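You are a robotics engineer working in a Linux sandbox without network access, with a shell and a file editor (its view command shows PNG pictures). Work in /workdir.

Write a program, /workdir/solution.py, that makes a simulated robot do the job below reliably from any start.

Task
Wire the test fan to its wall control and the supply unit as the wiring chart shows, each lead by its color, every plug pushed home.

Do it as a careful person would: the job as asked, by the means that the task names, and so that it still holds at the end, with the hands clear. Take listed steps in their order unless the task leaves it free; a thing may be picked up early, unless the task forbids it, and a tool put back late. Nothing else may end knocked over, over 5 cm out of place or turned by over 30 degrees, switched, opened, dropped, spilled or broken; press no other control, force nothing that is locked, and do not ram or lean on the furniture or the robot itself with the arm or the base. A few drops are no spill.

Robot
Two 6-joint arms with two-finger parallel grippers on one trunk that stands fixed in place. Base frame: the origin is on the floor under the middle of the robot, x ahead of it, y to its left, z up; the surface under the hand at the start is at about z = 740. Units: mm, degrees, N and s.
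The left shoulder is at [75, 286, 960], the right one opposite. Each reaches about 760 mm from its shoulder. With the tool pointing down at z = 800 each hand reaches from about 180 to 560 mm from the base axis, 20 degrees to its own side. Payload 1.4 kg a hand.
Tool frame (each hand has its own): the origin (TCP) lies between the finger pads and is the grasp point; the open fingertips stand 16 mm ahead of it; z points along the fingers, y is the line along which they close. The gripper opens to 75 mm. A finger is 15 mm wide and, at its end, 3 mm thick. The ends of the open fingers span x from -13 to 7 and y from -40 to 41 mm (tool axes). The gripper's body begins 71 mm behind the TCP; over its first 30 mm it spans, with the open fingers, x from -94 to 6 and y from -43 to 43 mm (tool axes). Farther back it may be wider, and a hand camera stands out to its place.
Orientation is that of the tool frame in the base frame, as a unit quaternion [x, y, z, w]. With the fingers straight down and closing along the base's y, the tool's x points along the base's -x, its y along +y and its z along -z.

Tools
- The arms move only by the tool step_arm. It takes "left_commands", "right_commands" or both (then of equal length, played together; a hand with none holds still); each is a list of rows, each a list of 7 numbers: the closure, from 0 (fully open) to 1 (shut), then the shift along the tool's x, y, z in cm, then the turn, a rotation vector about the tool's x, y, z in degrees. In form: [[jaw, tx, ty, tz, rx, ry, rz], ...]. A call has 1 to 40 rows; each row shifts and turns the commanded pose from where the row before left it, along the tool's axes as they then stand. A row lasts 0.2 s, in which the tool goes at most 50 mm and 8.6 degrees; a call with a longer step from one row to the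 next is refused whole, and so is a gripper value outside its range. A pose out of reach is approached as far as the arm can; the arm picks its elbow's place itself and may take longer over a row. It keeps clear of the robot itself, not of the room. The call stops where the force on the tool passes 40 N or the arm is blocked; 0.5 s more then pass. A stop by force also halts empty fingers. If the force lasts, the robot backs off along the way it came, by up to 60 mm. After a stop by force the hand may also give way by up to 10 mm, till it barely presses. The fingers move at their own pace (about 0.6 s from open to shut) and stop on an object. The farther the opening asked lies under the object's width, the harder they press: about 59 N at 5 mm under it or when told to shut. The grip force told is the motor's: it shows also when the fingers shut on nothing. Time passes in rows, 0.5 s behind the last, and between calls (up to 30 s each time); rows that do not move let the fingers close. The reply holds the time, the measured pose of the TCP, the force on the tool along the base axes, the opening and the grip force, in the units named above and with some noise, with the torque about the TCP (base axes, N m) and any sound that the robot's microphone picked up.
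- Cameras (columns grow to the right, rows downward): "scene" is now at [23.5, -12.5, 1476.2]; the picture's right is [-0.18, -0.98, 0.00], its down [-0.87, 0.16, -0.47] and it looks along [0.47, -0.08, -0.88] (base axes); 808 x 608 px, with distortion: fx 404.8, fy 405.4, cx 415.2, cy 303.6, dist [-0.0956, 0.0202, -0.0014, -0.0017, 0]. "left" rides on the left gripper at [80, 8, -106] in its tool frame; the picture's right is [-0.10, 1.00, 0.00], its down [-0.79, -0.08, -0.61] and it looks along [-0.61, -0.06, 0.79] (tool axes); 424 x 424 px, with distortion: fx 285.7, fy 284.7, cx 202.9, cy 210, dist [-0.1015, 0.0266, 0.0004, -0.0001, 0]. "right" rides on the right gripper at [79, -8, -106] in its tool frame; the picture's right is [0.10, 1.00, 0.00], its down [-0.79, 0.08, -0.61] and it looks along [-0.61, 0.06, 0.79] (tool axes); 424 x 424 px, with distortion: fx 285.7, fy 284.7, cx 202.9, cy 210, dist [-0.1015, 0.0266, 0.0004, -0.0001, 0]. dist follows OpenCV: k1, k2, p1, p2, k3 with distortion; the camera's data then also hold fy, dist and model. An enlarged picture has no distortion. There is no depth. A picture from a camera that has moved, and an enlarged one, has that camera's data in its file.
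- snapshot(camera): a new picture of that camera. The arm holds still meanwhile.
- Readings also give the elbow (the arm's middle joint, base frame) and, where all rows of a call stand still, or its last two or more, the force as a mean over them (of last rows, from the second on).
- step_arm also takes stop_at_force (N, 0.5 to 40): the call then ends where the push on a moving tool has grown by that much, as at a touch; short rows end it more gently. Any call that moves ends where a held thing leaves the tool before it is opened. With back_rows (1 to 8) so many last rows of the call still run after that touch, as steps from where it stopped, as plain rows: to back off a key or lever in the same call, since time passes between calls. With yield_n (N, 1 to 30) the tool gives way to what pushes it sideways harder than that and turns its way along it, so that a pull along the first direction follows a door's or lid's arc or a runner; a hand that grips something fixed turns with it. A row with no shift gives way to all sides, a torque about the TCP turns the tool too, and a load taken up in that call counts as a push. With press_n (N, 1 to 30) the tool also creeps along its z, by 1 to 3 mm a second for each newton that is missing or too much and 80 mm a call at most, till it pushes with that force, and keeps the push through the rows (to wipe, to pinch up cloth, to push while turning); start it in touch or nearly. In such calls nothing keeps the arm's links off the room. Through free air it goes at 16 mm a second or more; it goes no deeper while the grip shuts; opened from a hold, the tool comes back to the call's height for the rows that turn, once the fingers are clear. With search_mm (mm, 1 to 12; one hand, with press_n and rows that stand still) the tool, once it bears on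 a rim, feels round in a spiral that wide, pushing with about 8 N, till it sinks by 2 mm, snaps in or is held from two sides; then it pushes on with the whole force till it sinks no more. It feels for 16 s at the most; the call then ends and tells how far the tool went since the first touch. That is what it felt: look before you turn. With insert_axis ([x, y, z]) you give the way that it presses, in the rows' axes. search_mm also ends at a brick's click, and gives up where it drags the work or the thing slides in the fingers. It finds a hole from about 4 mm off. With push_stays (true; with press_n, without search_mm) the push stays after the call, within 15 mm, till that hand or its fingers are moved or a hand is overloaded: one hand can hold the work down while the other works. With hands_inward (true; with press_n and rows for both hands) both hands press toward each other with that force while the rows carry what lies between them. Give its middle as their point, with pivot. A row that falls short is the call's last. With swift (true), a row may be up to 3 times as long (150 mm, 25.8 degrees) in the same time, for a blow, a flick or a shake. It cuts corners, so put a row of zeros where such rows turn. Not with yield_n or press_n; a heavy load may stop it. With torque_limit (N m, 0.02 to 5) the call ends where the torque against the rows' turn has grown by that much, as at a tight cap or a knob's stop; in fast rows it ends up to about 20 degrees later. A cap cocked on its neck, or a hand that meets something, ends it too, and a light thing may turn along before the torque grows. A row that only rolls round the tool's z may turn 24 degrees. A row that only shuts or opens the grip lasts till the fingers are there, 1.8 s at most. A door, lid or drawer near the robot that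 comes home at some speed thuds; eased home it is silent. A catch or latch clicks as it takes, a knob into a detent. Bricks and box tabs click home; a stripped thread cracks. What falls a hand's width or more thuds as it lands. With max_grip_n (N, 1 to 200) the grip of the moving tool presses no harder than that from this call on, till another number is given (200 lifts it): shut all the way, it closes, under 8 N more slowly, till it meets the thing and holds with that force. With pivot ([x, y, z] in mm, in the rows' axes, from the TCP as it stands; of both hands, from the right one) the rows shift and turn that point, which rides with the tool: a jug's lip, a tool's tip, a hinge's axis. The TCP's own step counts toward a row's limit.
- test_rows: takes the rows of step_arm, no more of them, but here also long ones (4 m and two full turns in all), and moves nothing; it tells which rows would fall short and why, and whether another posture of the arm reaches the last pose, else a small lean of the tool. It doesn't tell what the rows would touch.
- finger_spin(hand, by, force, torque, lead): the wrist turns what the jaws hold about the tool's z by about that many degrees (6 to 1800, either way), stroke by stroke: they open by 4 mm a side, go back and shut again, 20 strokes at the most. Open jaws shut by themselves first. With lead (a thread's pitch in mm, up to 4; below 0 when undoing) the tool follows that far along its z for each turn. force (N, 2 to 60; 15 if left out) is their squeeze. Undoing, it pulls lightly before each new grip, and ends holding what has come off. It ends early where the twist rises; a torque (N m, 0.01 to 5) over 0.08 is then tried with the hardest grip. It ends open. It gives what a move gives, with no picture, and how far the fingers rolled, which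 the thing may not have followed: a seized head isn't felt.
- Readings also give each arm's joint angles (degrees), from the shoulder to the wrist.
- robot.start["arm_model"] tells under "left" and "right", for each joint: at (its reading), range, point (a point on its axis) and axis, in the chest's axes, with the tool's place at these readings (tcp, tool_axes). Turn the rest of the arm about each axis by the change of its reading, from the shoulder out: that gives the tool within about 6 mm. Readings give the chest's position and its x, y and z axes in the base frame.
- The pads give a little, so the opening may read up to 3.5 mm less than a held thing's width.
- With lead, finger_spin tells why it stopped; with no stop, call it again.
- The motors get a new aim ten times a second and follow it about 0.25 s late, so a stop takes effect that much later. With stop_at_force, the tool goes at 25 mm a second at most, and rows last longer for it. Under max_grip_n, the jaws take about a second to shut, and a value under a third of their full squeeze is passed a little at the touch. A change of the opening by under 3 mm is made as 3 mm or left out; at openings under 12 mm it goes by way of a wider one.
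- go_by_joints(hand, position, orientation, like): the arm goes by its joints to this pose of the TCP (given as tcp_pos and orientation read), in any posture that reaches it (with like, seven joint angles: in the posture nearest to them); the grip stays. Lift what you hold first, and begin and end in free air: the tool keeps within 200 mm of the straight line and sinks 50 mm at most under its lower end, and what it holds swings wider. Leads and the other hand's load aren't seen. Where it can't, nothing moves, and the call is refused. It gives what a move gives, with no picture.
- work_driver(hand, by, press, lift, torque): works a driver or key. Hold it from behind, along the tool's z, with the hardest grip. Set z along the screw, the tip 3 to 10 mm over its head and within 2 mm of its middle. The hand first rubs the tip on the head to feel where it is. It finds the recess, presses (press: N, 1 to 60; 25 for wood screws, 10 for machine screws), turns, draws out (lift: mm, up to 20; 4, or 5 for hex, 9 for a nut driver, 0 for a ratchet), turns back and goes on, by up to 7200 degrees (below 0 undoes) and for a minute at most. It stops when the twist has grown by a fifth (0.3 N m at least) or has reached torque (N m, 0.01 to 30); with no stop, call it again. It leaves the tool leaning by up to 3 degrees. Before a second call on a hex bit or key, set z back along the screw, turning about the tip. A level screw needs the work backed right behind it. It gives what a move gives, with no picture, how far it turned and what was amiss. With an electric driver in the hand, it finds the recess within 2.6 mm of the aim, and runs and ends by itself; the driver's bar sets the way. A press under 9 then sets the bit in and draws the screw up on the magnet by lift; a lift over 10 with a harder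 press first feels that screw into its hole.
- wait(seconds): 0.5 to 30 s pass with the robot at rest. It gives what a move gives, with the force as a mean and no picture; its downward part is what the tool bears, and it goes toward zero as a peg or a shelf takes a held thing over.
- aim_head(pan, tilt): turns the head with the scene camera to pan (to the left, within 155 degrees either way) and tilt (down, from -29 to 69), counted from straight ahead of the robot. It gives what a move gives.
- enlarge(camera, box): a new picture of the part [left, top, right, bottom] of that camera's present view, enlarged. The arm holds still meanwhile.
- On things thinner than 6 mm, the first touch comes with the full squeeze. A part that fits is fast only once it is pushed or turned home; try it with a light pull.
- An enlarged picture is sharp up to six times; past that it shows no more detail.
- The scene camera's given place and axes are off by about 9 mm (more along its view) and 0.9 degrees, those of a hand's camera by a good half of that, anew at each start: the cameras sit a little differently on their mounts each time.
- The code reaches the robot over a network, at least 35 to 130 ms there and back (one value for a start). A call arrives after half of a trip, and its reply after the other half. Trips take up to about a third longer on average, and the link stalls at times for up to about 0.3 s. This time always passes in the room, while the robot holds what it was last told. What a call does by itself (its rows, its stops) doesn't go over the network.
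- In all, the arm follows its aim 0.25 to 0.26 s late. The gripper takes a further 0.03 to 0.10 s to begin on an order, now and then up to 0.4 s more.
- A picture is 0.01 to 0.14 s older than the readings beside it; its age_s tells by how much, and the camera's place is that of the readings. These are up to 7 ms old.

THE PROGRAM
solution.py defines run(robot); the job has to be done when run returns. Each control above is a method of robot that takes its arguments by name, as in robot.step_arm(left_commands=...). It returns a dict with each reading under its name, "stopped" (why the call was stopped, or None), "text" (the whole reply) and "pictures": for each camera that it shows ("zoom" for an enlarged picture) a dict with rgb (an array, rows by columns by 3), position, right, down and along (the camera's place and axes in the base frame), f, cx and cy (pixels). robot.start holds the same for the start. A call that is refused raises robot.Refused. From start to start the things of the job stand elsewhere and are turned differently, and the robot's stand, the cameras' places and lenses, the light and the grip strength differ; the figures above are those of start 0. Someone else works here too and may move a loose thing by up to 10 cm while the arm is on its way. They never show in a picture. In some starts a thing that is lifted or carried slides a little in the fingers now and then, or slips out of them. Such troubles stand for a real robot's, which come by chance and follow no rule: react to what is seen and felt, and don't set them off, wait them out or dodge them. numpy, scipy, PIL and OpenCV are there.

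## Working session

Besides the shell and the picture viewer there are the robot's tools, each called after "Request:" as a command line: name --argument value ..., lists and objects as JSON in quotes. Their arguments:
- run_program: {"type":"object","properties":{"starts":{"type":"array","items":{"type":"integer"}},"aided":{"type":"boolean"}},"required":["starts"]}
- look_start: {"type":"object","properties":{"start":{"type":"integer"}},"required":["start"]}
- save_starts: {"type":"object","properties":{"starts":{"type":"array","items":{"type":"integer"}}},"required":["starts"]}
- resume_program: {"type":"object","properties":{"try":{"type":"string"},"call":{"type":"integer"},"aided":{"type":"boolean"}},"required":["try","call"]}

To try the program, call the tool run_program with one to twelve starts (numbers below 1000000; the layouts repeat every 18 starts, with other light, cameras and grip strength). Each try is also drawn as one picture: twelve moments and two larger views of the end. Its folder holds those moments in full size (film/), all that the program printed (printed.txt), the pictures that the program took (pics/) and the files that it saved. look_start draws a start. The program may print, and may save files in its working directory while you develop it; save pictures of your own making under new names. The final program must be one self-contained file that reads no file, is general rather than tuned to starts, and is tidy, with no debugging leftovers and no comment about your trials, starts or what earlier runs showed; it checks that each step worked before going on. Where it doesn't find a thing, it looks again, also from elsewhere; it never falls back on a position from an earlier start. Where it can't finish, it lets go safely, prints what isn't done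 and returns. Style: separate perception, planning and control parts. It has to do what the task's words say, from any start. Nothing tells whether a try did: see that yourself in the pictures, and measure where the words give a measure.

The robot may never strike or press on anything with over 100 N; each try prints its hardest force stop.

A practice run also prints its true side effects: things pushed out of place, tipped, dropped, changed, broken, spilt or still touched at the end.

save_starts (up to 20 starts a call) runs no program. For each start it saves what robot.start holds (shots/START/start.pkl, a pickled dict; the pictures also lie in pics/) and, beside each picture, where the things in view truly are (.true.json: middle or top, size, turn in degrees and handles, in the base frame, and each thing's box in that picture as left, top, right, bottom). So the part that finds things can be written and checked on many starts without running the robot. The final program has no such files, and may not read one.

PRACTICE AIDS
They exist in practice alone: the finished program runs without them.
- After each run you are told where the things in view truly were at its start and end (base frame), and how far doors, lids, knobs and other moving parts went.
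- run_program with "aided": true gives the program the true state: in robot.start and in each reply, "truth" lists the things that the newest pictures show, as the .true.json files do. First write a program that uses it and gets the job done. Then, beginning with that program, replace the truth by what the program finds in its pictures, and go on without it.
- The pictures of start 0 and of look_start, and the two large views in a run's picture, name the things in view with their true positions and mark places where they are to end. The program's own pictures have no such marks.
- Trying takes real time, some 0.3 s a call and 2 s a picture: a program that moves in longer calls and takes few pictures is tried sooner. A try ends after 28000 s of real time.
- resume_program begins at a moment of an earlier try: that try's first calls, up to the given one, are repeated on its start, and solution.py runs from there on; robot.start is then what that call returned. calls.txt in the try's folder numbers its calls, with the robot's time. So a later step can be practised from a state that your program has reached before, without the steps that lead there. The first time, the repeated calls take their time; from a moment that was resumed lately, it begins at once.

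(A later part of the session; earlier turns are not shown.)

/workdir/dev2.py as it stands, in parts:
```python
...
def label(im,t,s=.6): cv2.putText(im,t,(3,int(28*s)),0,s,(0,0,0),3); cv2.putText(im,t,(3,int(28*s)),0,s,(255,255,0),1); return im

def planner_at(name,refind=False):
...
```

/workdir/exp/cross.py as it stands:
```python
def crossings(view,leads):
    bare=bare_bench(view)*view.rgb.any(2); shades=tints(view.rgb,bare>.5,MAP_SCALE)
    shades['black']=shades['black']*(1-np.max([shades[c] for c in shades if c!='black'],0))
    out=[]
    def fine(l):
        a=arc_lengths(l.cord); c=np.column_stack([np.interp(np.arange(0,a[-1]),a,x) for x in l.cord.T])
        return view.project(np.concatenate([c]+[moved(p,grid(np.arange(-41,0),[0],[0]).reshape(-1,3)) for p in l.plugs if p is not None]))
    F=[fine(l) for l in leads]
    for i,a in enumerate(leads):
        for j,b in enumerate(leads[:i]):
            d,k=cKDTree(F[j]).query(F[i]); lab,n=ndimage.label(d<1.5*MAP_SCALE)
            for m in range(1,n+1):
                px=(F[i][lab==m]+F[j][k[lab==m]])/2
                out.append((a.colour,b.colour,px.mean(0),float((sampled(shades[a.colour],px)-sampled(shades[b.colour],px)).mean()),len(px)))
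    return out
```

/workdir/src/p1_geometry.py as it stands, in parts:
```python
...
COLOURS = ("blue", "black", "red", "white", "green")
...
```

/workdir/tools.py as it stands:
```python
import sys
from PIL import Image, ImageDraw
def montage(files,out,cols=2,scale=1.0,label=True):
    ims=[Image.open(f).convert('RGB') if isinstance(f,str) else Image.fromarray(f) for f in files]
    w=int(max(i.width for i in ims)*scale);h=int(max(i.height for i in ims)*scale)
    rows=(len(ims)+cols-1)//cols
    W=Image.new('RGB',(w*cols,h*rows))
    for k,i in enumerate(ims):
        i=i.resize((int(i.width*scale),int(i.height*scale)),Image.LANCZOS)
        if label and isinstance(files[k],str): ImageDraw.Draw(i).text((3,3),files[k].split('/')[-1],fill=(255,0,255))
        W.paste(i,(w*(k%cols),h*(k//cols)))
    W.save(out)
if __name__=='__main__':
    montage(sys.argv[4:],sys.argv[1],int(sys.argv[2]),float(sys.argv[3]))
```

```bash
cd /workdir && cat sq.py sv.py sm.py && ls runs | tr '\n' ' ' && sed -n 1,75p src/p1_geometry.py
```

```text
# python3 sq.py cols scale run:i,j ...: surveys cropped, with the action chosen there
exec(open('/workdir/dev2.py').read())
ims=[]
for a in sys.argv[3:]:
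    d,ks=a.split(':'); S=pickle.load(open('/workdir/runs/%s/surveys.pkl'%d.replace('_','_start'),'rb')); ks=list(map(int,ks.split(',')))
    for k in ks:
        s=S[k]; v=View(dict(s['cam'],rgb=cv2.imdecode(s['jpg'],1))); im=v.rgb.copy(); n,A=s.get('action') or S[k-1]['action']
        if n=='Relay':
            a,b=(tuple(np.int32(v.project(p[:3,3]))) for p in(A['taken'],A['laid'])); cv2.circle(im,a,12,(255,255,0),2); cv2.arrowedLine(im,a,b,(255,0,255),2,tipLength=.1); t=' %.0f'%turn_of(A['laid']@inverse(A['taken']))[2]; c=A['taken'][:3,3]
        elif n=='PlugIn': a,b=np.int32(v.project(moved(A['plug'],[(14,0,0),(34,0,0)]))); cv2.arrowedLine(im,tuple(a),tuple(b),(0,255,255),2,tipLength=.3); t=' ->%d'%A['socket']; c=A['plug'][:3,3]
        else: t=' H'; c=SOCKETS[A['socket']]
        if k==ks[0]: mid=v.project((-130,np.clip(c[1],-490,0),0))
        ims.append(label(cv2.getRectSubPix(im,(660,500),tuple(map(float,mid))),'%s:%d %s %s%s'%(d,k,A['hand'][0],A['colour'],t),1))
montage(ims,'/workdir/pics/m.png',int(sys.argv[1]),float(sys.argv[2]))
# python3 sv.py scale run:i,j,k run:i ...: surveys with the previous action and previous lead drawn
exec(open('/workdir/dev2.py').read())
ims=[]
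for a in sys.argv[2:]:
    d,ks=a.split(':'); S=pickle.load(open('/workdir/runs/%s/surveys.pkl'%d.replace('_','_start'),'rb'))
    for k in (range(len(S)) if ks=='' else map(int,ks.split(','))):
        k%=len(S); s=S[k]; v=View(dict(s['cam'],rgb=cv2.imdecode(s['jpg'],1))); im=v.rgb.copy()
        if os.environ.get('LEADS'): draw_leads(v,[Lead(*l) for l in s['leads']],im)
        if k and S[k-1].get('action'):
            n,A=S[k-1]['action']
            for l in S[k-1]['leads']:
                if l[0]==A['colour']: dots(im,v.project(Lead(*l).marks[::2]),(255,255,0),2)
            if n=='Relay':
                for p,c in((A['taken'],(255,255,0)),(A['laid'],(255,0,255))): dots(im,v.project(p[:3,3]),c,12); dots(im,v.project(p[:3,3]),c,11)
        cv2.putText(im,'%s:%d n%d'%(d,k,s['n']),(10,40),0,1.3,(255,255,255),3); ims.append(im)
montage(ims,'/workdir/pics/m.png',min(2,len(ims)),float(sys.argv[1]))
# python3 sm.py 015 [starts]: one line per action
import sys,glob,re
for d in sorted(glob.glob('/workdir/runs/%s_*'%sys.argv[1]),key=lambda d:int(d.split('start')[1])):
    if sys.argv[2:] and d.split('start')[1] not in sys.argv[2:]: continue
    out=[]; sv=''
    for l in open(d+'/printed.txt'):
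        l=l.rstrip()
        if l.startswith('--'):
            p=l.split()[3:]; sv=' '.join(x for x in p if '?' in x)+''.join(' no-'+c for c in('black','blue','red','white','green') if c+':' not in l)+(l[l.index('{'):] if '{}' not in l else '')
        elif l.startswith('=='):
            p=l.split(); out.append('%d/%s %s%s%s'%(len([o for o in out if '/' in o[:4]]),p[1],'['+sv.strip()+']' if sv else '',{'Relay':'~','PlugIn':'','PushHome':'H'}[p[3]]+p[4][0],'-'+p[5] if p[3]=='Relay' else p[6][2:]))
        elif 'LEFT' in l: out[-1]+=' NOT '+l.split()[-1] if 'NOT' in l else ' ok'
        elif 'SNAP' in l: out[-1]+=' %dN'%float(re.findall(r'[\d.]+',l)[0])
        elif l and not l.startswith(' ') and not l.startswith('Not done'):
            t=re.sub(r'^(With the \w+ lead|At socket \d+): (the )?','',l).replace('; the commanded pose is now the measured one','').replace("arm didn't get there: ",'')
            t=re.sub(r"\w+ (plug|lead) isn't where it was seen",'UNSEEN',t); t=re.sub(r'stopped in row \d+ \(\w+ hand\): (the )?','',t)
            if not out: out.append('')
            out[-1]+=' <'+t.rstrip('.')[:60]+'>'
    print('##',d.split('/')[-1],'|',' | '.join(out))
013_start18 013_start19 013_start20 013_start21 013_start22 013_start24 013_start27 013_start29 013_start30 013_start31 013_start33 013_start34 015_start0 015_start1 015_start10 015_start14 015_start16 015_start3 015_start4 015_start7 016_start1 016_start11 016_start12 016_start13 016_start15 016_start17 016_start2 016_start4 016_start5 016_start6 016_start8 016_start9 017_start36 017_start37 017_start39 017_start40 017_start42 017_start43 017_start46 017_start50 017_start51 017_start52 017_start55 017_start58 018_start40 019_start60 019_start62 019_start63 019_start65 019_start66 019_start67 019_start70 019_start71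 019_start73 019_start74 019_start76 019_start77 020_start109 020_start112 020_start64 020_start72 020_start75 020_start78 020_start81 020_start84 020_start88 020_start91 020_start94 020_start95 021_start113 021_start114 021_start115 021_start116 021_start117 021_start119 021_start121 021_start122 021_start123 021_start125 021_start127 021_start145 022_start109 023_start121 024_start146 024_start147 024_start148 024_start149 024_start150 024_start152 024_start154 024_start156 024_start157 024_start160 024_start162 024_start163 """Wire the test fan, its wall control and the supply unit as the wiring chart shows.

Parts: geometry, perception, planning, control, job. Units are mm, degrees, N and s.
A pose is a 4 x 4 matrix. The frames used besides the robot's base and tool frames:
  bench: origin on the bench top under the leftmost socket, x into the sockets, y left, z up;
  plug:  origin in the middle of the body's front face, x along the pin;
  heel:  the tool's axes, with the origin between the fingertips' rear corners.
"""
from collections import Counter
from contextlib import contextmanager, suppress
from dataclasses import dataclass
from itertools import product

import cv2
import numpy as np
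from scipy import ndimage
from scipy.spatial import cKDTree
from scipy.spatial.transform import Rotation

# ======================================================================================
# Geometry
# ======================================================================================

HANDS = ("left", "right")
COLOURS = ("blue", "black", "red", "white", "green")
X, Y, Z = np.eye(3)

BENCH_TOP = 740.0
BENCH_FRONT, BENCH_LEFT, BENCH_RIGHT = -270.0, 200.0, -715.0
SOCKET_HEIGHT, RING_RADIUS = 44.0, 9.0
SOCKETS = np.array([[0, -y, SOCKET_HEIGHT] for y in (0, 40, 80, 170, 210, 250, 350, 390, 430, 470)])
UNIT_SOCKETS = ([0, 1, 2], [3, 4, 5], [6, 7, 8, 9])  # the supply unit, the wall control and the fan
WIRING = ("green", "white", "black", "black", "red", "blue", "blue", "white", "red", "green")
UNIT_HEIGHT, UNIT_DEPTH = 85.0, 60.0
# Centres and half sizes of the supply unit, the wall control, its knobs, the fan, its blades and its hub.
FIXTURES = np.array([[(30, -40, 42.5), (30, 64, 42.5)], [(30, -210, 42.5), (30, 64, 42.5)],
                     [(35, -210, 91), (14, 44, 6)], [(30, -410, 42.5), (30, 88, 42.5)],
                     [(30, -410, 97), (20, 95, 12)], [(30, -410, 106), (30, 30, 21)]])
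CHART_SPACE, WALL_SPACE = [(250, -250, 140), (130, 450, 140)], [(0, -1020, 0), (2000, 300, 2000)]
ROBOT_BODY = np.array([155, 422, 846])  # how far it reaches from the base frame's origin
LABEL_CENTRE, LABEL_SIZE = np.array([30.0, -40.0, UNIT_HEIGHT]), (100.0, 40.0)

PIN_LENGTH, PIN_RADIUS = 14.0, 1.5
BODY_LENGTH, BODY_RADIUS = 30.0, 6.0
SLEEVE_LENGTH, SLEEVE_RADII = 11.0, (4.4, 2.8)
PLUG_TAIL = -X * (BODY_LENGTH + SLEEVE_LENGTH)
CORD_RADIUS, CORD_STEP = 2.0, 4.0
CORD_LENGTHS = {"black": 340, "blue": 340, "red": 420, "white": 520, "green": 600}
CORD_ARCH = (0, 30, 165, 230), (SOCKET_HEIGHT, 39, 9, CORD_RADIUS)  # a cord's heights, so far from a seated plug

HEEL = np.array([6.0, 0.0, 16.0])
FULL_OPENING = 75.0


def unit(vector):
    vector = np.asarray(vector, float)
    return vector / np.maximum(np.linalg.norm(vector, axis=-1, keepdims=True), 1e-12)


def length(vector):
    return np.linalg.norm(vector, axis=-1)


def pose_of(position, rotation):
    pose = np.eye(4)
    pose[:3, :3], pose[:3, 3] = rotation, position
    return pose


def shift(vector):
    return pose_of(vector, np.eye(3))


def turn(rotation_vector):
    """A turn about the origin; the vector's length is the angle."""
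```

```bash
cd /workdir && sed -n 75,135p src/p1_geometry.py && sed -n 60,330p src/p3_things.py
```

```text
    """A turn about the origin; the vector's length is the angle."""
    return pose_of(0, cv2.Rodrigues(np.radians(np.asarray(rotation_vector, float)))[0])


def turn_of(pose):
    return Rotation.from_matrix(pose[:3, :3]).as_rotvec(degrees=True)


def inverse(pose):
    return pose_of(-pose[:3, :3].T @ pose[:3, 3], pose[:3, :3].T)


def moved(pose, points):
    return np.asarray(points, float) @ pose[:3, :3].T + pose[:3, 3]


def placed(poses, points):
    """The points as each of many poses moves them."""
    return points @ np.swapaxes(poses[..., :3, :3], -1, -2) + poses[..., None, :3, 3]


def nudge(change, pivot=(0, 0, 0)):
    """A turn by change[3:] about the pivot, followed by a shift by change[:3]."""
    pivot = np.asarray(pivot, float)
    return shift(pivot + change[:3]) @ turn(change[3:]) @ shift(-pivot)


def heading(vector):
    return np.degrees(np.arctan2(vector[..., 1], vector[..., 0]))


def wrapped(angle):
    return (angle + 180) % 360 - 180


def level_way(yaw):
    return np.stack([np.cos(np.radians(yaw)), np.sin(np.radians(yaw)), np.zeros(np.shape(yaw))], -1)


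def level_pose(position, yaw):
    """The upright pose, or poses, at these positions and with these headings."""
    pose = np.zeros(np.shape(yaw) + (4, 4)) + np.eye(4)
    pose[..., :3, 0], pose[..., :3, 1], pose[..., :3, 3] = level_way(yaw), level_way(yaw + 90), position
    return pose


def over(value, limit=0.0):
    """By how much a value passes a limit."""
    return np.maximum(value - limit, 0)


def straight_path(start, end, step_mm, step_degrees, at_least=1):
    """Evenly spaced poses after start, up to and including end."""
    way, twist = end[:3, 3] - start[:3, 3], turn_of(inverse(start) @ end)
    count = int(np.ceil(max(at_least, length(way) / step_mm, length(twist) / step_degrees)))
    return [shift(way * k / count) @ start @ turn(twist * k / count) for k in range(1, count + 1)]


        best[length(places - places[at]) < 80] = 0
    return guesses


def confirm_bench(view):
    """The correction of a guessed bench frame, from a close view of its sockets; None if they don't show."""
    sockets, middle = np.arange(len(SOCKETS)), SOCKETS.mean(0)
    sight, free = unit(middle - view.pose[:3, 3]), view.beside([])
    changes = [np.r_[moved(nudge(np.r_[sight * farther, 0, 0, yaw], LABEL_CENTRE), middle) - middle, 0, 0, yaw]
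               for yaw in np.arange(-5, 5.1, 0.5) for farther in (-10, 0, 10)]
    fit = fit_rings(view, sockets, free, search_rings(view, sockets, free, 18, changes), [20, 20, 10, 0.7, 0.7, 5])
    return fitted_bench(sockets, fit) if np.sum(rings_seen(fit) > 0.7) >= 8 else None


# ---------------------------------------- fingers -------------------------------------

# Cross-sections of a finger in the heel frame: z, how far it reaches along -x, its thickness.
FINGER_SECTIONS = np.array([(0, 10.5, 2.9), (-13, 28, 5.1), (-27.5, 40, 7.55), (-45, 62, 14.8),
                            (-67, 75, 24), (-85, 75, 27)])


def fit_camera_mount(view, opening):
    """The hand camera's pose in the heel frame, from the fingers' outline; None if unsure."""
    nominal = view.pose
    corners = np.array([(0, 0.3, 0)] + [(0, thick, z) for z, _, thick in FINGER_SECTIONS[[0, 2, 4]]])
    shares = (np.linspace(0.3, 0.7, 8), np.linspace(0.1, 0.9, 16), np.linspace(0.08, 0.9, 24))
    points = np.concatenate([a + np.outer(s, b - a) for a, b, s in zip(corners, corners[1:], shares)])
    tangents = np.repeat(unit(np.diff(corners, axis=0)), [len(s) for s in shares], 0)
    points, tangents, outward = (np.concatenate([a, a * (1, -1, 1)])
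                                 for a in (points + Y * opening / 2, tangents, np.cross(X, tangents)))
    grey = blurred(view.log.mean(2), 1.0)
    offsets = grid(np.arange(-15, 16), np.arange(-15, 16), np.arange(-20, 21, 2)).reshape(-1, 3) @ nominal[:3, :3].T
    pixels = view.project(points[::2] - offsets[:, None])
    across = image_normals(view, points, tangents, outward)[1][::2] * 1.2 * view.pixels_per_mm(np.zeros(3))
    contrast = np.clip(sampled(grey, pixels + across) - sampled(grey, pixels - across), -0.3, 0.5)
    start = offsets[np.argmax((contrast * view.contains(pixels)).sum(1))]

    def outline(values):
        view.pose = nudge(values) @ nominal
        pixels, normals = image_normals(view, points, tangents, outward)
        return pixels, normals, view.contains(pixels)

    fit = fit_outline(view.even(1.0).mean(2), outline, np.r_[start, 0, 0, 0], 0,
                      [8, 8, 8, 0.5, 0.5, 0.8], [6, 4, 3, 2, 2], 0.03)
    return nudge(fit.values) @ nominal if fit.support > 0.7 else None


def beside_fingers(view, heel, opening, margin=0.7):
    """A mask of a hand camera's picture that is 0 on the gripper and 1 elsewhere."""
    solids = [box_corners((-45, 0, -92), (45, 45, 10))]
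    for side, pair in product((1, -1), zip(FINGER_SECTIONS, FINGER_SECTIONS[1:])):
        solids.append([(x, side * (opening / 2 + y), z + margin) for z, reach, thick in pair
                       for x in (0, -reach) for y in (-margin, thick + margin)])
    return view.beside(moved(heel, solid) for solid in solids)


# ---------------------------------------- plugs and cords -----------------------------

HUES = {"red": unit([2, -1, -1]), "green": unit([-1.3, 1.8, -0.5]), "blue": unit([-1, -0.15, 1.15])}


def ramp(values, low, high):
    return np.clip((values - low) / (high - low), 0, 1).astype(np.float32)


def bare_bench(view):
    """A mask that is 1 where the view shows the bench top, clear of the units."""
    columns, rows = (np.arange(2, size, 4) for size in view.size)
    ground, eye = view.at_height(grid(columns, rows), 0), view.pose[:3, 3]
    x, y, _ = ground.T
    bare = (x > BENCH_FRONT + 4) & (x < UNIT_DEPTH) & (y > BENCH_RIGHT + 4) & (y < BENCH_LEFT - 4)
    for centre, half in FIXTURES:
        low, high = ((centre + side * (half + 1.5) - eye) / (ground - eye + 1e-9) for side in (-1, 1))
        bare &= np.maximum(np.minimum(low, high).max(1), 0) > np.maximum(low, high).min(1)
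    return cv2.resize(np.float32(bare).reshape(len(columns), -1).T, tuple(view.size))


def disc(diameter):
    return cv2.getStructuringElement(cv2.MORPH_ELLIPSE, (int(diameter) // 2 * 2 + 1,) * 2)


def tints(rgb, on_bench, pixels_per_mm):
    """For each lead's colour, how much each pixel looks like it, judged against the grey bench."""
    smooth = blurred(rgb.astype(np.float32), max(0.6, 0.35 * pixels_per_mm))
    grey, chroma = np.log(smooth.mean(2) + 12), np.log(smooth + 12)
    ground = cv2.resize(grey, None, fx=0.8 / pixels_per_mm, fy=0.8 / pixels_per_mm, interpolation=cv2.INTER_AREA)
    ground = cv2.morphologyEx(cv2.morphologyEx(ground, cv2.MORPH_CLOSE, disc(21)), cv2.MORPH_OPEN, disc(21))
    light = grey - cv2.resize(ground, grey.shape[::-1])
    chroma -= chroma.mean(2, keepdims=True)
    chroma -= np.median(chroma[on_bench | ~on_bench.any()], 0)
    strength = length(chroma) + 1e-6
    result = {colour: ramp(strength, 0.17, 0.38) * ramp(chroma @ hue / strength, 0.7, 0.88)
              for colour, hue in HUES.items()}
    plain = ramp(strength, 0.34, 0.2)
    result["white"] = plain * ramp(light, 0.03, 0.2)
    shadows = cv2.dilate(ramp(np.max(list(result.values()), 0), 0.6, 1), disc(7 * pixels_per_mm))
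    dark = plain * ramp(light + 0.35 * shadows, -0.3, -0.7)
    result["black"] = cv2.morphologyEx(dark, cv2.MORPH_CLOSE, disc(4.5 * pixels_per_mm))  # across its gloss
    return result


def plug_scores(view, tint, middles, yaws):
    """How well level plugs with these body middles and headings cover the tinted pixels."""
    axes, sight = level_way(yaws), unit(middles - view.pose[:3, 3])
    across = np.cross(axes, sight)
    overhang = np.abs(np.sum(axes * sight, 1)) / length(across) * BODY_RADIUS

    def mean(alongs, acrosses, beyond=0.0):
        along, aside = grid(alongs, acrosses).reshape(-1, 2).T
        points = (middles[:, None] + (along + beyond * overhang[:, None])[..., None] * axes[:, None]
                  + aside[:, None] * unit(across)[:, None])
        return sampled(tint, view.project(points)).mean(1)

    half = BODY_LENGTH / 2
    stripes = [mean(np.linspace(2 - half, half - 2, 5), [aside]) for aside in (-3.6, 0, 3.6)]
    body = (np.mean(stripes, 0) + np.minimum(stripes[0], stripes[2])) / 2
    sleeve = mean((-half - 4, -half - 8, -half - 13, -half - 18), (-0.8, 0.8))
    beside = mean(np.linspace(-half - 10, half, 5), (-8, 8))
    ahead = mean((half + 2, half + 5), (-4, 4), beyond=0.8)
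    return 0.7 * body + 0.3 * sleeve - 0.45 * beside - 0.3 * ahead


def search_plug(view, tint, middle, reach, step, yaws):
    """The best level plug with its body's middle within reach of a place: (score, pose)."""
    span = np.arange(-reach, reach + 0.1, step)
    tries = grid(span, span, [0], yaws).reshape(-1, 4)
    scores = plug_scores(view, tint, middle + tries[:, :3], tries[:, 3])
    best = tries[scores.argmax()]
    return scores.max(), level_pose(middle + best[:3], best[3]) @ shift(X * BODY_LENGTH / 2)


def body_middle(plug):
    return moved(plug, -X * BODY_LENGTH / 2)


PLUG_FLANKS = np.array([(x, BODY_RADIUS) for x in np.linspace(1.5 - BODY_LENGTH, -1.5, 12)]
                       + [(-BODY_LENGTH - SLEEVE_LENGTH * s, np.interp(s, (0, 1), SLEEVE_RADII))
                          for s in (0.35, 0.6, 0.85)]
                       + [(x, PIN_RADIUS) for x in (3, 6, 9, 11.5)])
PLUG_PIVOT = -X * BODY_LENGTH * 0.75
PLUG_RIMS = np.array([(x, radius, np.radians(angle)) for x, radius, step
                      in ((0, BODY_RADIUS, 10), (-BODY_LENGTH, BODY_RADIUS, 10), (-BODY_LENGTH, SLEEVE_RADII[0], 15))
                      for angle in np.arange(step / 2 - 180, 180, step)])
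PLUG_SILHOUETTE = np.r_[np.ones(2 * len(PLUG_FLANKS), bool), PLUG_RIMS[:, 0] == 0]


def plug_outline(view, plug):
    """The flanks and the rims of a plug: pixels, normals, whether they show."""
    eye = moved(inverse(plug), view.pose[:3, 3])
    near, distance = unit(eye * (0, 1, 1)), max(length(eye[1:]), 2 * BODY_RADIUS)
    flanks = [np.c_[PLUG_FLANKS, side * np.arccos(PLUG_FLANKS[:, 1] / distance)] for side in (1, -1)]
    xs, radii, angles = np.concatenate([*flanks, PLUG_RIMS]).T
    ways = np.outer(np.cos(angles), near) + np.outer(np.sin(angles), np.cross(X, near))
    points = np.outer(xs, X) + radii[:, None] * ways
    on_rim = np.arange(len(xs)) >= 2 * len(PLUG_FLANKS)
    end_in_view = np.where(xs == 0, eye[0] > 0, eye[0] < -BODY_LENGTH)
    rim_shows = np.where(radii == BODY_RADIUS,
                         (np.cos(angles) > BODY_RADIUS / distance) | (end_in_view & (np.abs(np.sin(angles)) > 0.65)),
                         (eye[0] < -2 * distance) & (np.cos(angles) > -0.4))
    to_body = (np.clip(xs, -BODY_LENGTH, 0) - xs) / (eye[0] - xs + 1e-9)
    behind_body = (to_body > 0) & (length((points + to_body[:, None] * (eye - points))[:, 1:]) < BODY_RADIUS + 0.5)
    tangents = np.where(on_rim[:, None], np.cross(X, ways), X)
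    pixels, normals = image_normals(view, moved(plug, points), tangents @ plug[:3, :3].T, ways @ plug[:3, :3].T)
    return pixels, normals, np.where(on_rim, rim_shows, ~behind_body) & view.contains(pixels)


def changed_plug(plug, change):
    """A plug's pose after a change of its x, y, z, pitch and yaw."""
    return plug @ nudge(np.r_[change[:3], 0, change[3:]], PLUG_PIVOT)


def fit_plug(view, free, plug, spread, start):
    """Refine a change of a plug's pose on its outline; spread is that of x, y, z, pitch and yaw in its frame."""
    scale = view.pixels_per_mm(plug[:3, 3])

    def outline(values):
        pixels, normals, shows = plug_outline(view, changed_plug(plug, values))
        return pixels, normals, shows & (sampled(free, pixels) > 0.99)

    return fit_outline(view.even(max(0.7, 0.18 * scale)), outline, start, 0, spread,
                       [max(2.0, mm * scale) for mm in (0.5, 0.4, 0.4)], 0.015)


def plug_solid(plug, margin=0.5):
    """Points whose hull covers a plug's body and sleeve."""
    rings = ((0, BODY_RADIUS), (-BODY_LENGTH, BODY_RADIUS), (-BODY_LENGTH - SLEEVE_LENGTH, SLEEVE_RADII[1]))
    return moved(plug, np.concatenate([X * x + RING_WAYS * (radius + margin) for x, radius in rings]))


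def edge_scores(view, free, plug, changes, width=2.5, wanted=True):
    """How well the picture's edges follow a plug's outline after each of these changes, which differ little."""
    mean, image, scores = changes.mean(0), view.vivid(width / 2), []
    pixels, normals, shows = plug_outline(view, changed_plug(plug, mean))
    shows &= wanted
    slopes = np.array([plug_outline(view, changed_plug(plug, mean + step))[0] - pixels for step in np.eye(5)])
    for batch in np.array_split(changes - mean, len(changes) // 2000 + 1):
        places = (pixels[shows] + np.tensordot(batch, slopes[:, shows], 1)).astype(np.float32)
        across, along = (length(sampled(image, places + way) - sampled(image, places - way))
                         for way in (width * normals[shows], width * normals[shows, ::-1] * (1, -1)))
        scores.append(np.sum(((across - along) / (across + along + 0.1) - 0.15) * sampled(free, places), 1))
    return np.concatenate(scores)


def locate_plug(looks, expected, spread):
    """Search, from coarse to fine, for a plug's outline within a spread of its expected pose: (pose, support).

    The looks are views from one place, each with its mask.
    """
    sight = unit(PLUG_PIVOT - moved(inverse(expected), looks[0][0].pose[:3, 3]))
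    ways = np.eye(5)
    ways[0, :3], ways[2, :3] = sight, unit(np.cross(sight, Y))
    spans, change = 2 * length(ways * spread), np.zeros(5)
    for steps, width in (((8, 0.7, 0.7, 2, 3), 4), ((2.5, 0.3, 0.3, 0.7, 1), 2.5)):
        changes = change + grid(*(np.arange(-(span // step), span // step + 1) * step
                                  for span, step in zip(spans, steps))).reshape(-1, 5) @ ways
        pitched = 1.8 * np.minimum(abs(changes[:, 3] - 1) / 3, 1) ** 2  # most plugs lie level
        scores = sum(edge_scores(*look, expected, changes, width) - pitched for look in looks) - 0.5 * length(changes / spread) ** 2
        spans, change = np.minimum(spans, steps), changes[scores.argmax()]
    fits = [fit_plug(*look, expected, spread, change) for look in looks]
    change = np.average([fit.values for fit in fits], 0, [fit.support ** 2 + 1e-6 for fit in fits])
    return changed_plug(expected, change), fits[-1].support


def at_height(plug, eye, height):
    """The shift along the line of sight from an eye that brings a plug's middle to a height."""
    sight = body_middle(plug) - eye
    return sight * (height - body_middle(plug)[2]) / sight[2]


def sight_plug(view, free, colour, expected, reach, swing):
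    """A lying plug near its expected pose, as a hand camera sees it; None if it isn't there."""
    middle = body_middle(expected)
    tint = tints(view.rgb, (free * bare_bench(view)) > 0.5, view.pixels_per_mm(middle))[colour] * free
    yaws = heading(expected[:3, 0]) + np.arange(-swing, swing + 1, 4)
    score, rough = search_plug(view, tint, middle, reach, 2.0, yaws)
    plug, support = locate_plug([(view, free)], rough, (7, 1.5, 2, 2.5, 4))
    if support < 0.3 or score + support < 0.85:
        return None
    middle = body_middle(plug) + at_height(plug, view.pose[:3, 3], middle[2])
    return level_pose(middle, heading(plug[:3, 0])) @ shift(X * BODY_LENGTH / 2)


def fit_plug_in_hand(looks, expected, spread):
    """The plug between the fingers, from looks in the heel frame; None if unsure.

    The camera looks almost along the plug. Its distance is judged from its size and, where
    that agrees, more exactly from its expected height over the fingertips.
    """
    plug, support = locate_plug(looks, expected, spread)
    slide = at_height(inverse(expected) @ plug, moved(inverse(expected), looks[0][0].pose[:3, 3]), 0)
    slide *= 0.8 / (1 + (length(slide) / 10) ** 4)
    return shift(expected[:3, :3] @ slide) @ plug if support > 0.33 else None


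def socket_gap(view, socket):
    """By how much the plug in a socket stands out of it; None if there is no plug."""
    gap, aside, pitch, yaw = grid(np.arange(-2, 12.1, 0.5), (-0.6, 0, 0.6), np.arange(-9, 4, 3),
                                  np.arange(-6, 7, 1.5)).reshape(-1, 4).T
    lever = np.radians(gap - PLUG_PIVOT[0])
    changes = np.column_stack([-gap, aside - lever * yaw, lever * pitch, pitch, yaw])
    scores = edge_scores(view, view.beside([]), shift(SOCKETS[socket]), changes, 1.6)
    scores -= 2 * (pitch ** 2 + yaw ** 2) / (4 + over(gap)) ** 2
    return gap[scores.argmax()] if scores.max() > 8 else None
```

```bash
cd /workdir && python3 sv.py 0.5 024_163:0,1,2,3 021_127:0,1,2,3 && for r in "024 163" "021 127 145" "020 91 109" "019 73"; do python3 sm.py $r | cut -c1-420; done
```

```text
## 024_start163 | 0/31 [red:406p?]~l-black | 1/65 [red:398p?]~r-red | 2/97 ~l-red | 3/126 l4 18N 22N ok | 4/192 l8 22N <left force on the tool passed its limit at 40 N (the reading> ok | 5/264 ~r-blue | 6/297 r5 22N 24N ok | 7/378 [black:79p?]~l-black | 8/407 [black:94??]~r-black | 9/436 [black:166??]~r-green | 10/469 [black:344??]~r-green | 11/499 [black:355??]~l-green | 12/526 [black:357??]r0 24N 26N ok | 13/609 [b
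## 021_start127 | 0/31 [red:406p?]~l-black | 1/60 [red:402p?]~l-red | 2/89 ~l-red | 3/119 l8 15N 20N ok | 4/178 ~l-red | 5/208 ~l-red | 6/238 ~l-red | 7/267 ~l-blue | 8/296 l6 18N 22N ok | 9/375 r5 15N 20N ok | 10/435 ~r-black | 11/464 r3 20N 22N ok | 12/526 r2 15N 20N ok | 13/587 l4 15N 20N ok | 14/653 r1 18N 22N ok | 15/714 r7 18N 22N ok | 16/774 r9 15N 20N ok | 17/840 ~l-green | 18/867 r0 12N 17N ok <All ten plugs
## 021_start145 | 0/31 [red:406p?]~l-black | 1/58 [red:402p?]~l-red | 2/86 l8 20N 22N ok | 3/150 r4 24N ok | 4/223 ~l-blue | 5/251 r5 12N 17N ok | 6/304 ~r-blue | 7/333 r6 18N 22N ok | 8/399 ~r-black | 9/428 r3 18N 22N ok | 10/502 ~r-black | 11/531 r2 22N ok | 12/595 r1 15N 20N ok | 13/650 r7 18N 22N ok | 14/715 r9 20N 22N ok | 15/787 ~l-green | 16/816 r0 20N 22N ok <All ten plugs are home>
## 020_start91 | 0/31 [red:406p?]~r-black | 1/60 [red:402p?]~r-black | 2/88 [red:402p?]r3 15N 20N ok | 3/146 [red:266p?]~r-red | 4/172 [red:175p?]~l-red | 5/201 [red:210p?]~l-red | 6/230 [red:205p?]r9 18N 22N ok | 7/305 [red:205p?]r1 12N 17N ok | 8/361 [red:205p?]~l-red | 9/390 [no-red]~l-blue | 10/418 [no-red]l5 20N 22N ok | 11/481 [no-red]~l-blue | 12/509 [no-red]~r-blue <fingers missed the blue lead> | 13/530 [no-
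## 020_start109 | 0/31 [red:406p?]~r-black | 1/59 [red:402p?]~l-black | 2/84 [red:402p?]~r-red | 3/113 l4 20N 22N ok | 4/172 ~l-red | 5/199 l8 <left force on the tool passed its limit at 40 N (the reading> NOT 4.9 | 6/282 [{8: 4.0}]Hr8 <right force on the tool passed its limit at 40 N (the readin> NOT 8.1 | 7/330 [{8: 4.0}]Hr8 <right arm was blocked> NOT 11.3 | 8/373 [{8: 3.5}]Hl8 <left force on the tool passed its l
## 019_start73 | 0/31 [red:406p?]~l-black | 1/62 [red:398p?]~r-red | 2/94 ~l-blue | 3/127 l6 15N 20N ok | 4/185 r5 20N 22N ok | 5/265 [red:417p?]~r-red | 6/296 r3 15N 20N ok | 7/364 [no-red]~l-black | 8/396 [no-red]l2 18N 22N ok | 9/457 [no-red]r1 18N 22N ok | 10/514 [no-red]r7 <right force on the tool passed its limit at 40 N (the readin> NOT 8.6 | 11/600 [no-red{7: 7.5}]Hl7 18N 22N ok | 12/632 [no-red]r9 15N 20N ok
```

View /workdir/pics/m.png

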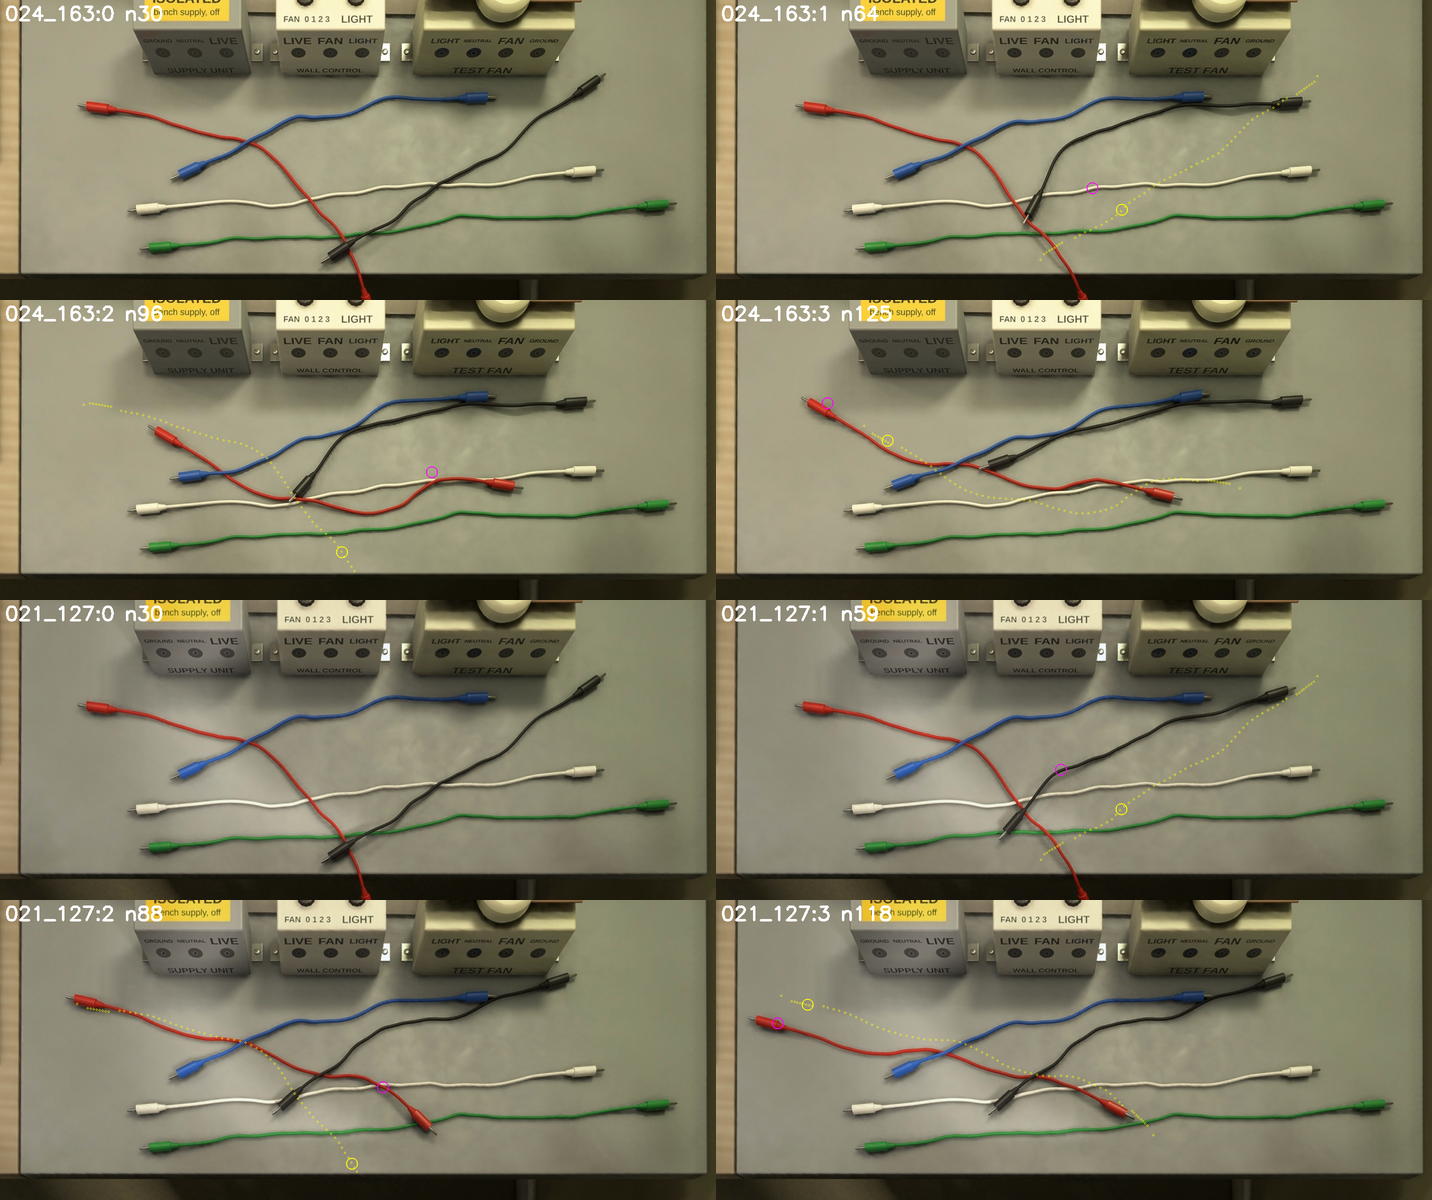

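```bash
cd /workdir && cat > /tmp/a.py <<'E'
exec(open('/workdir/dev2.py').read()); exec(open('/workdir/exp/cross.py').read())
seen={}
for d in sorted(glob.glob('/workdir/runs/0*'),reverse=True):
    n=int(d.split('start')[1]); r=os.path.basename(d)[:3]
    if n%18 in seen or r in('022','023','018','013') or not os.path.exists(d+'/surveys.pkl'): continue
    seen[n%18]='%s_%d'%(r,n)
ims=[]
for L in sorted(seen):
    P,v=planner_at(seen[L]+':0')
    c=crossings(v,P.leads)
    print(L,seen[L],' '.join('%s>%s(%.1f,%d)%s'%(*((a,b) if s>0 else (b,a)),abs(s),n,'!' if (COLOURS.index(a)>COLOURS.index(b))==(s>0) else '') for a,b,p,s,n in c))
    ims.append(label(v.rgb.copy(),'L%d %s'%(L,seen[L]),1.6))
montage(ims,'/workdir/pics/m.png',3,.42)
E
python3 /tmp/a.py
```

```text
0 024_162 red>white(1.0,8) blue>white(1.0,3) blue>black(1.0,4)
1 024_163 red>green(1.0,4) blue>red(1.0,4) red>white(1.0,3) black>red(0.8,3) black>green(0.9,7) black>white(1.0,4)
2 024_146 
3 024_147 red>green(1.0,5) white>green(1.0,5)
4 024_148 red>white(1.0,43) white>green(1.0,7) white>green(1.0,6) black>blue(0.6,3)!
5 024_149 red>green(1.0,6) black>red(0.5,1) black>red(0.5,3)
6 024_150 blue>red(1.0,5) red>white(1.0,20) blue>white(1.0,4) red>black(1.0,3)! white>black(1.0,4)!
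7 021_115 red>green(1.0,7) red>white(1.0,5) white>green(0.9,4) black>red(0.7,4) black>green(1.0,5) blue>black(1.0,5) black>white(1.0,2)
8 024_152 blue>white(1.0,6) white>blue(1.0,6)!
9 021_117 blue>green(1.0,3) green>white(1.0,5)! blue>black(1.0,6) blue>black(1.0,5)
10 024_154 white>red(1.0,4)! white>green(1.0,4) white>green(1.0,6)
11 021_119 green>red(1.0,3)! blue>black(1.0,7) black>blue(0.4,9)! blue>black(1.0,10)
12 024_156 
13 024_157 white>blue(1.0,1)! white>blue(1.0,2)! white>black(1.0,3)!
14 021_122 white>green(1.0,7) blue>black(1.0,4) white>black(1.0,4)!
15 021_123 red>green(1.0,4) red>white(1.0,4) white>green(1.0,5)
16 024_160 
17 021_125 white>green(1.0,7) blue>black(1.0,4)
```

View /workdir/pics/m.png

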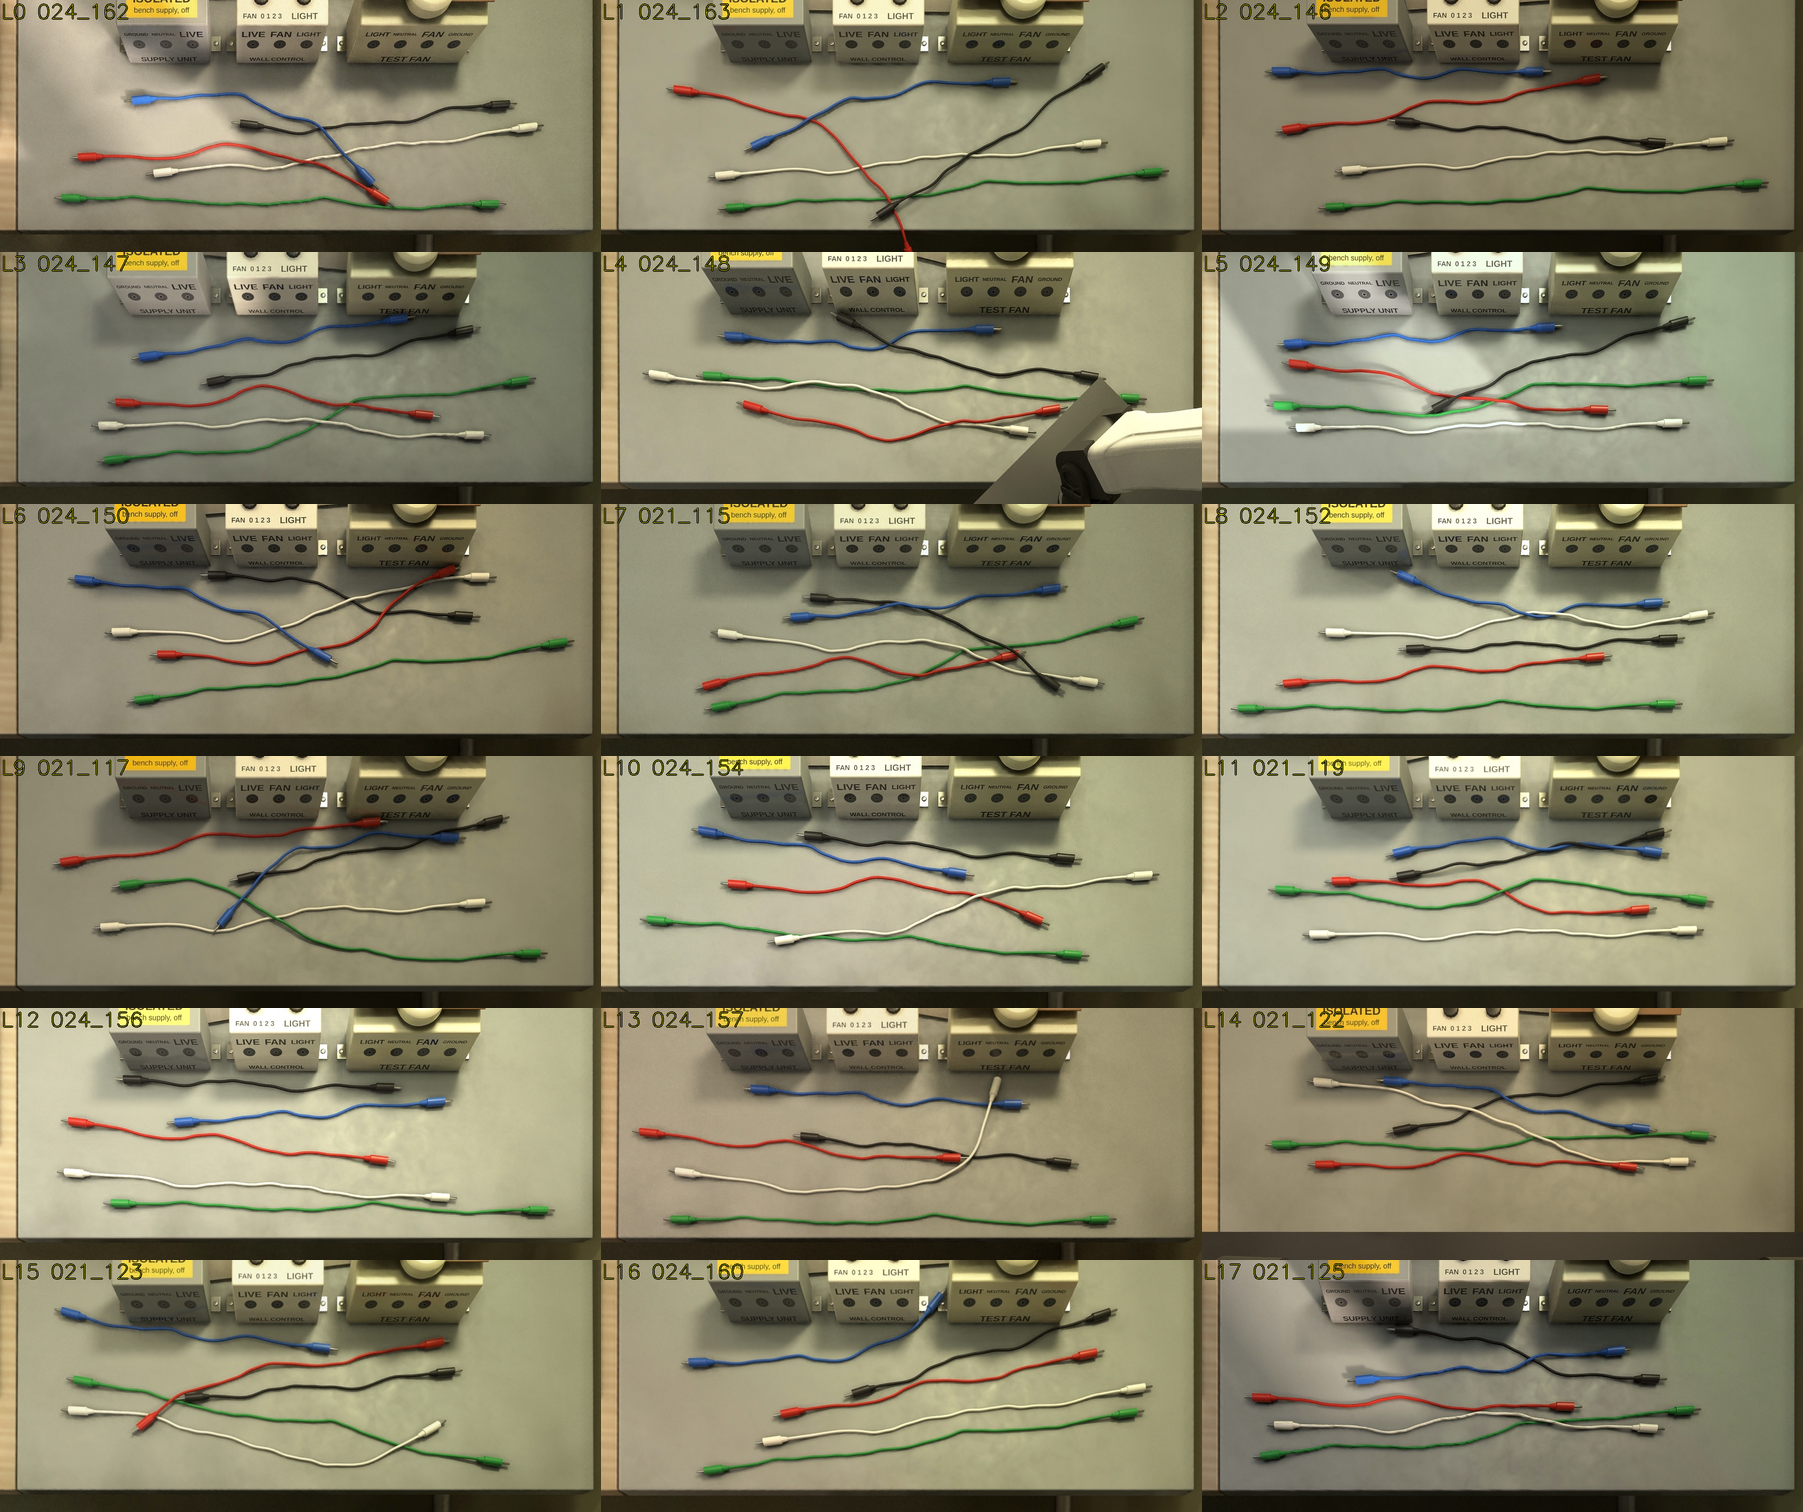

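```bash
cd /workdir && LEADS=1 python3 sv.py 0.6 024_148:27,28,29,33 024_163:7,10 && sed -n 1,80p src/p2_views.py
```

```text
# ======================================================================================
# Perception
# ======================================================================================

class View:
    """A picture, its lens and the camera's pose in the frame that the caller works in."""

    def __init__(self, picture, pose=None):
        self.rgb = np.asarray(picture["rgb"])
        self.log = np.log(self.rgb.astype(np.float32) + 12)
        self.size = np.array(self.rgb.shape[1::-1])
        self.focus = np.array([picture["f"], picture.get("fy", picture["f"])], float)
        self.centre = np.array([picture["cx"], picture["cy"]], float)
        self.distortion = np.array(picture.get("dist", np.zeros(5)), float)
        axes = np.column_stack([picture[name] for name in ("right", "down", "along")])
        self.given_pose = pose_of(picture["position"], Rotation.from_matrix(axes).as_matrix())
        self.pose = self.given_pose if pose is None else pose
        self.local_level = cv2.blur(self.rgb.mean(2, dtype=np.float32), (41, 41)) + 20
        self.vivids = {}

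    def vivid(self, sigma):
        """The smoothed logarithm of the picture, with its colours enhanced."""
        if sigma not in self.vivids:
            image = blurred(self.log, sigma)
            self.vivids[sigma] = image + 1.5 * (image - image.mean(2, keepdims=True))
        return self.vivids[sigma]

    def even(self, sigma):
        """The smoothed picture, divided by its local brightness."""
        return blurred(self.rgb.astype(np.float32), sigma) / self.local_level[..., None]

    def project(self, points):
        local = (np.asarray(points, float) - self.pose[:3, 3]) @ self.pose[:3, :3]
        depth = np.maximum(local[..., 2], 1.0)
        x, y = np.clip(local[..., 0] / depth, -3, 3), np.clip(local[..., 1] / depth, -3, 3)
        k1, k2, p1, p2, k3 = self.distortion
        r2 = x * x + y * y
        gain = 1 + r2 * (k1 + r2 * (k2 + r2 * k3))
        bent = [x * gain + 2 * p1 * x * y + p2 * (r2 + 2 * x * x),
                y * gain + p1 * (r2 + 2 * y * y) + 2 * p2 * x * y]
        return np.stack(bent, -1) * self.focus + self.centre

    def rays(self, pixels):
        flat = ((np.asarray(pixels, float) - self.centre) / self.focus).reshape(-1, 1, 2)
        flat = cv2.undistortPoints(flat, np.eye(3), self.distortion).reshape(-1, 2)
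        return unit(np.column_stack([flat, np.ones(len(flat))]) @ self.pose[:3, :3].T)

    def at_height(self, pixels, height):
        rays = self.rays(pixels)
        return self.pose[:3, 3] + rays * (height - self.pose[2, 3]) / np.minimum(rays[:, 2:], -0.05)

    def pixels_per_mm(self, point):
        return self.focus[0] / max(moved(inverse(self.pose), point)[2], 1.0)

    def contains(self, pixels, margin=3):
        return np.all((pixels >= margin) & (pixels <= self.size - 1 - margin), axis=-1)

    def beside(self, solids):
        """A mask that is 0 on the convex solids, each given by its corners, and 1 elsewhere."""
        free = np.ones(self.rgb.shape[:2], np.float32)
        for solid in solids:
            cv2.fillConvexPoly(free, cv2.convexHull(np.rint(self.project(solid)).astype(np.int32)), 0)
        return free

    def box_around(self, points):
        """The box to enlarge for these points: the picture's shape, six times at the most."""
        pixels = self.project(points)
        low, high = pixels.min(0), pixels.max(0)
        half = np.clip(np.max((high - low) / self.size), 1 / 6, 1) * self.size / 2
        middle = np.clip((low + high) / 2, half, self.size - half)
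        return [int(round(v)) for v in (*(middle - half), *(middle + half))]


def blurred(image, sigma):
    return cv2.GaussianBlur(image, (0, 0), sigma)


def sampled(image, pixels):
    """The image's values at sub-pixel places, given as an array of any shape."""
    flat = np.asarray(pixels, np.float32).reshape(-1, 2)
```

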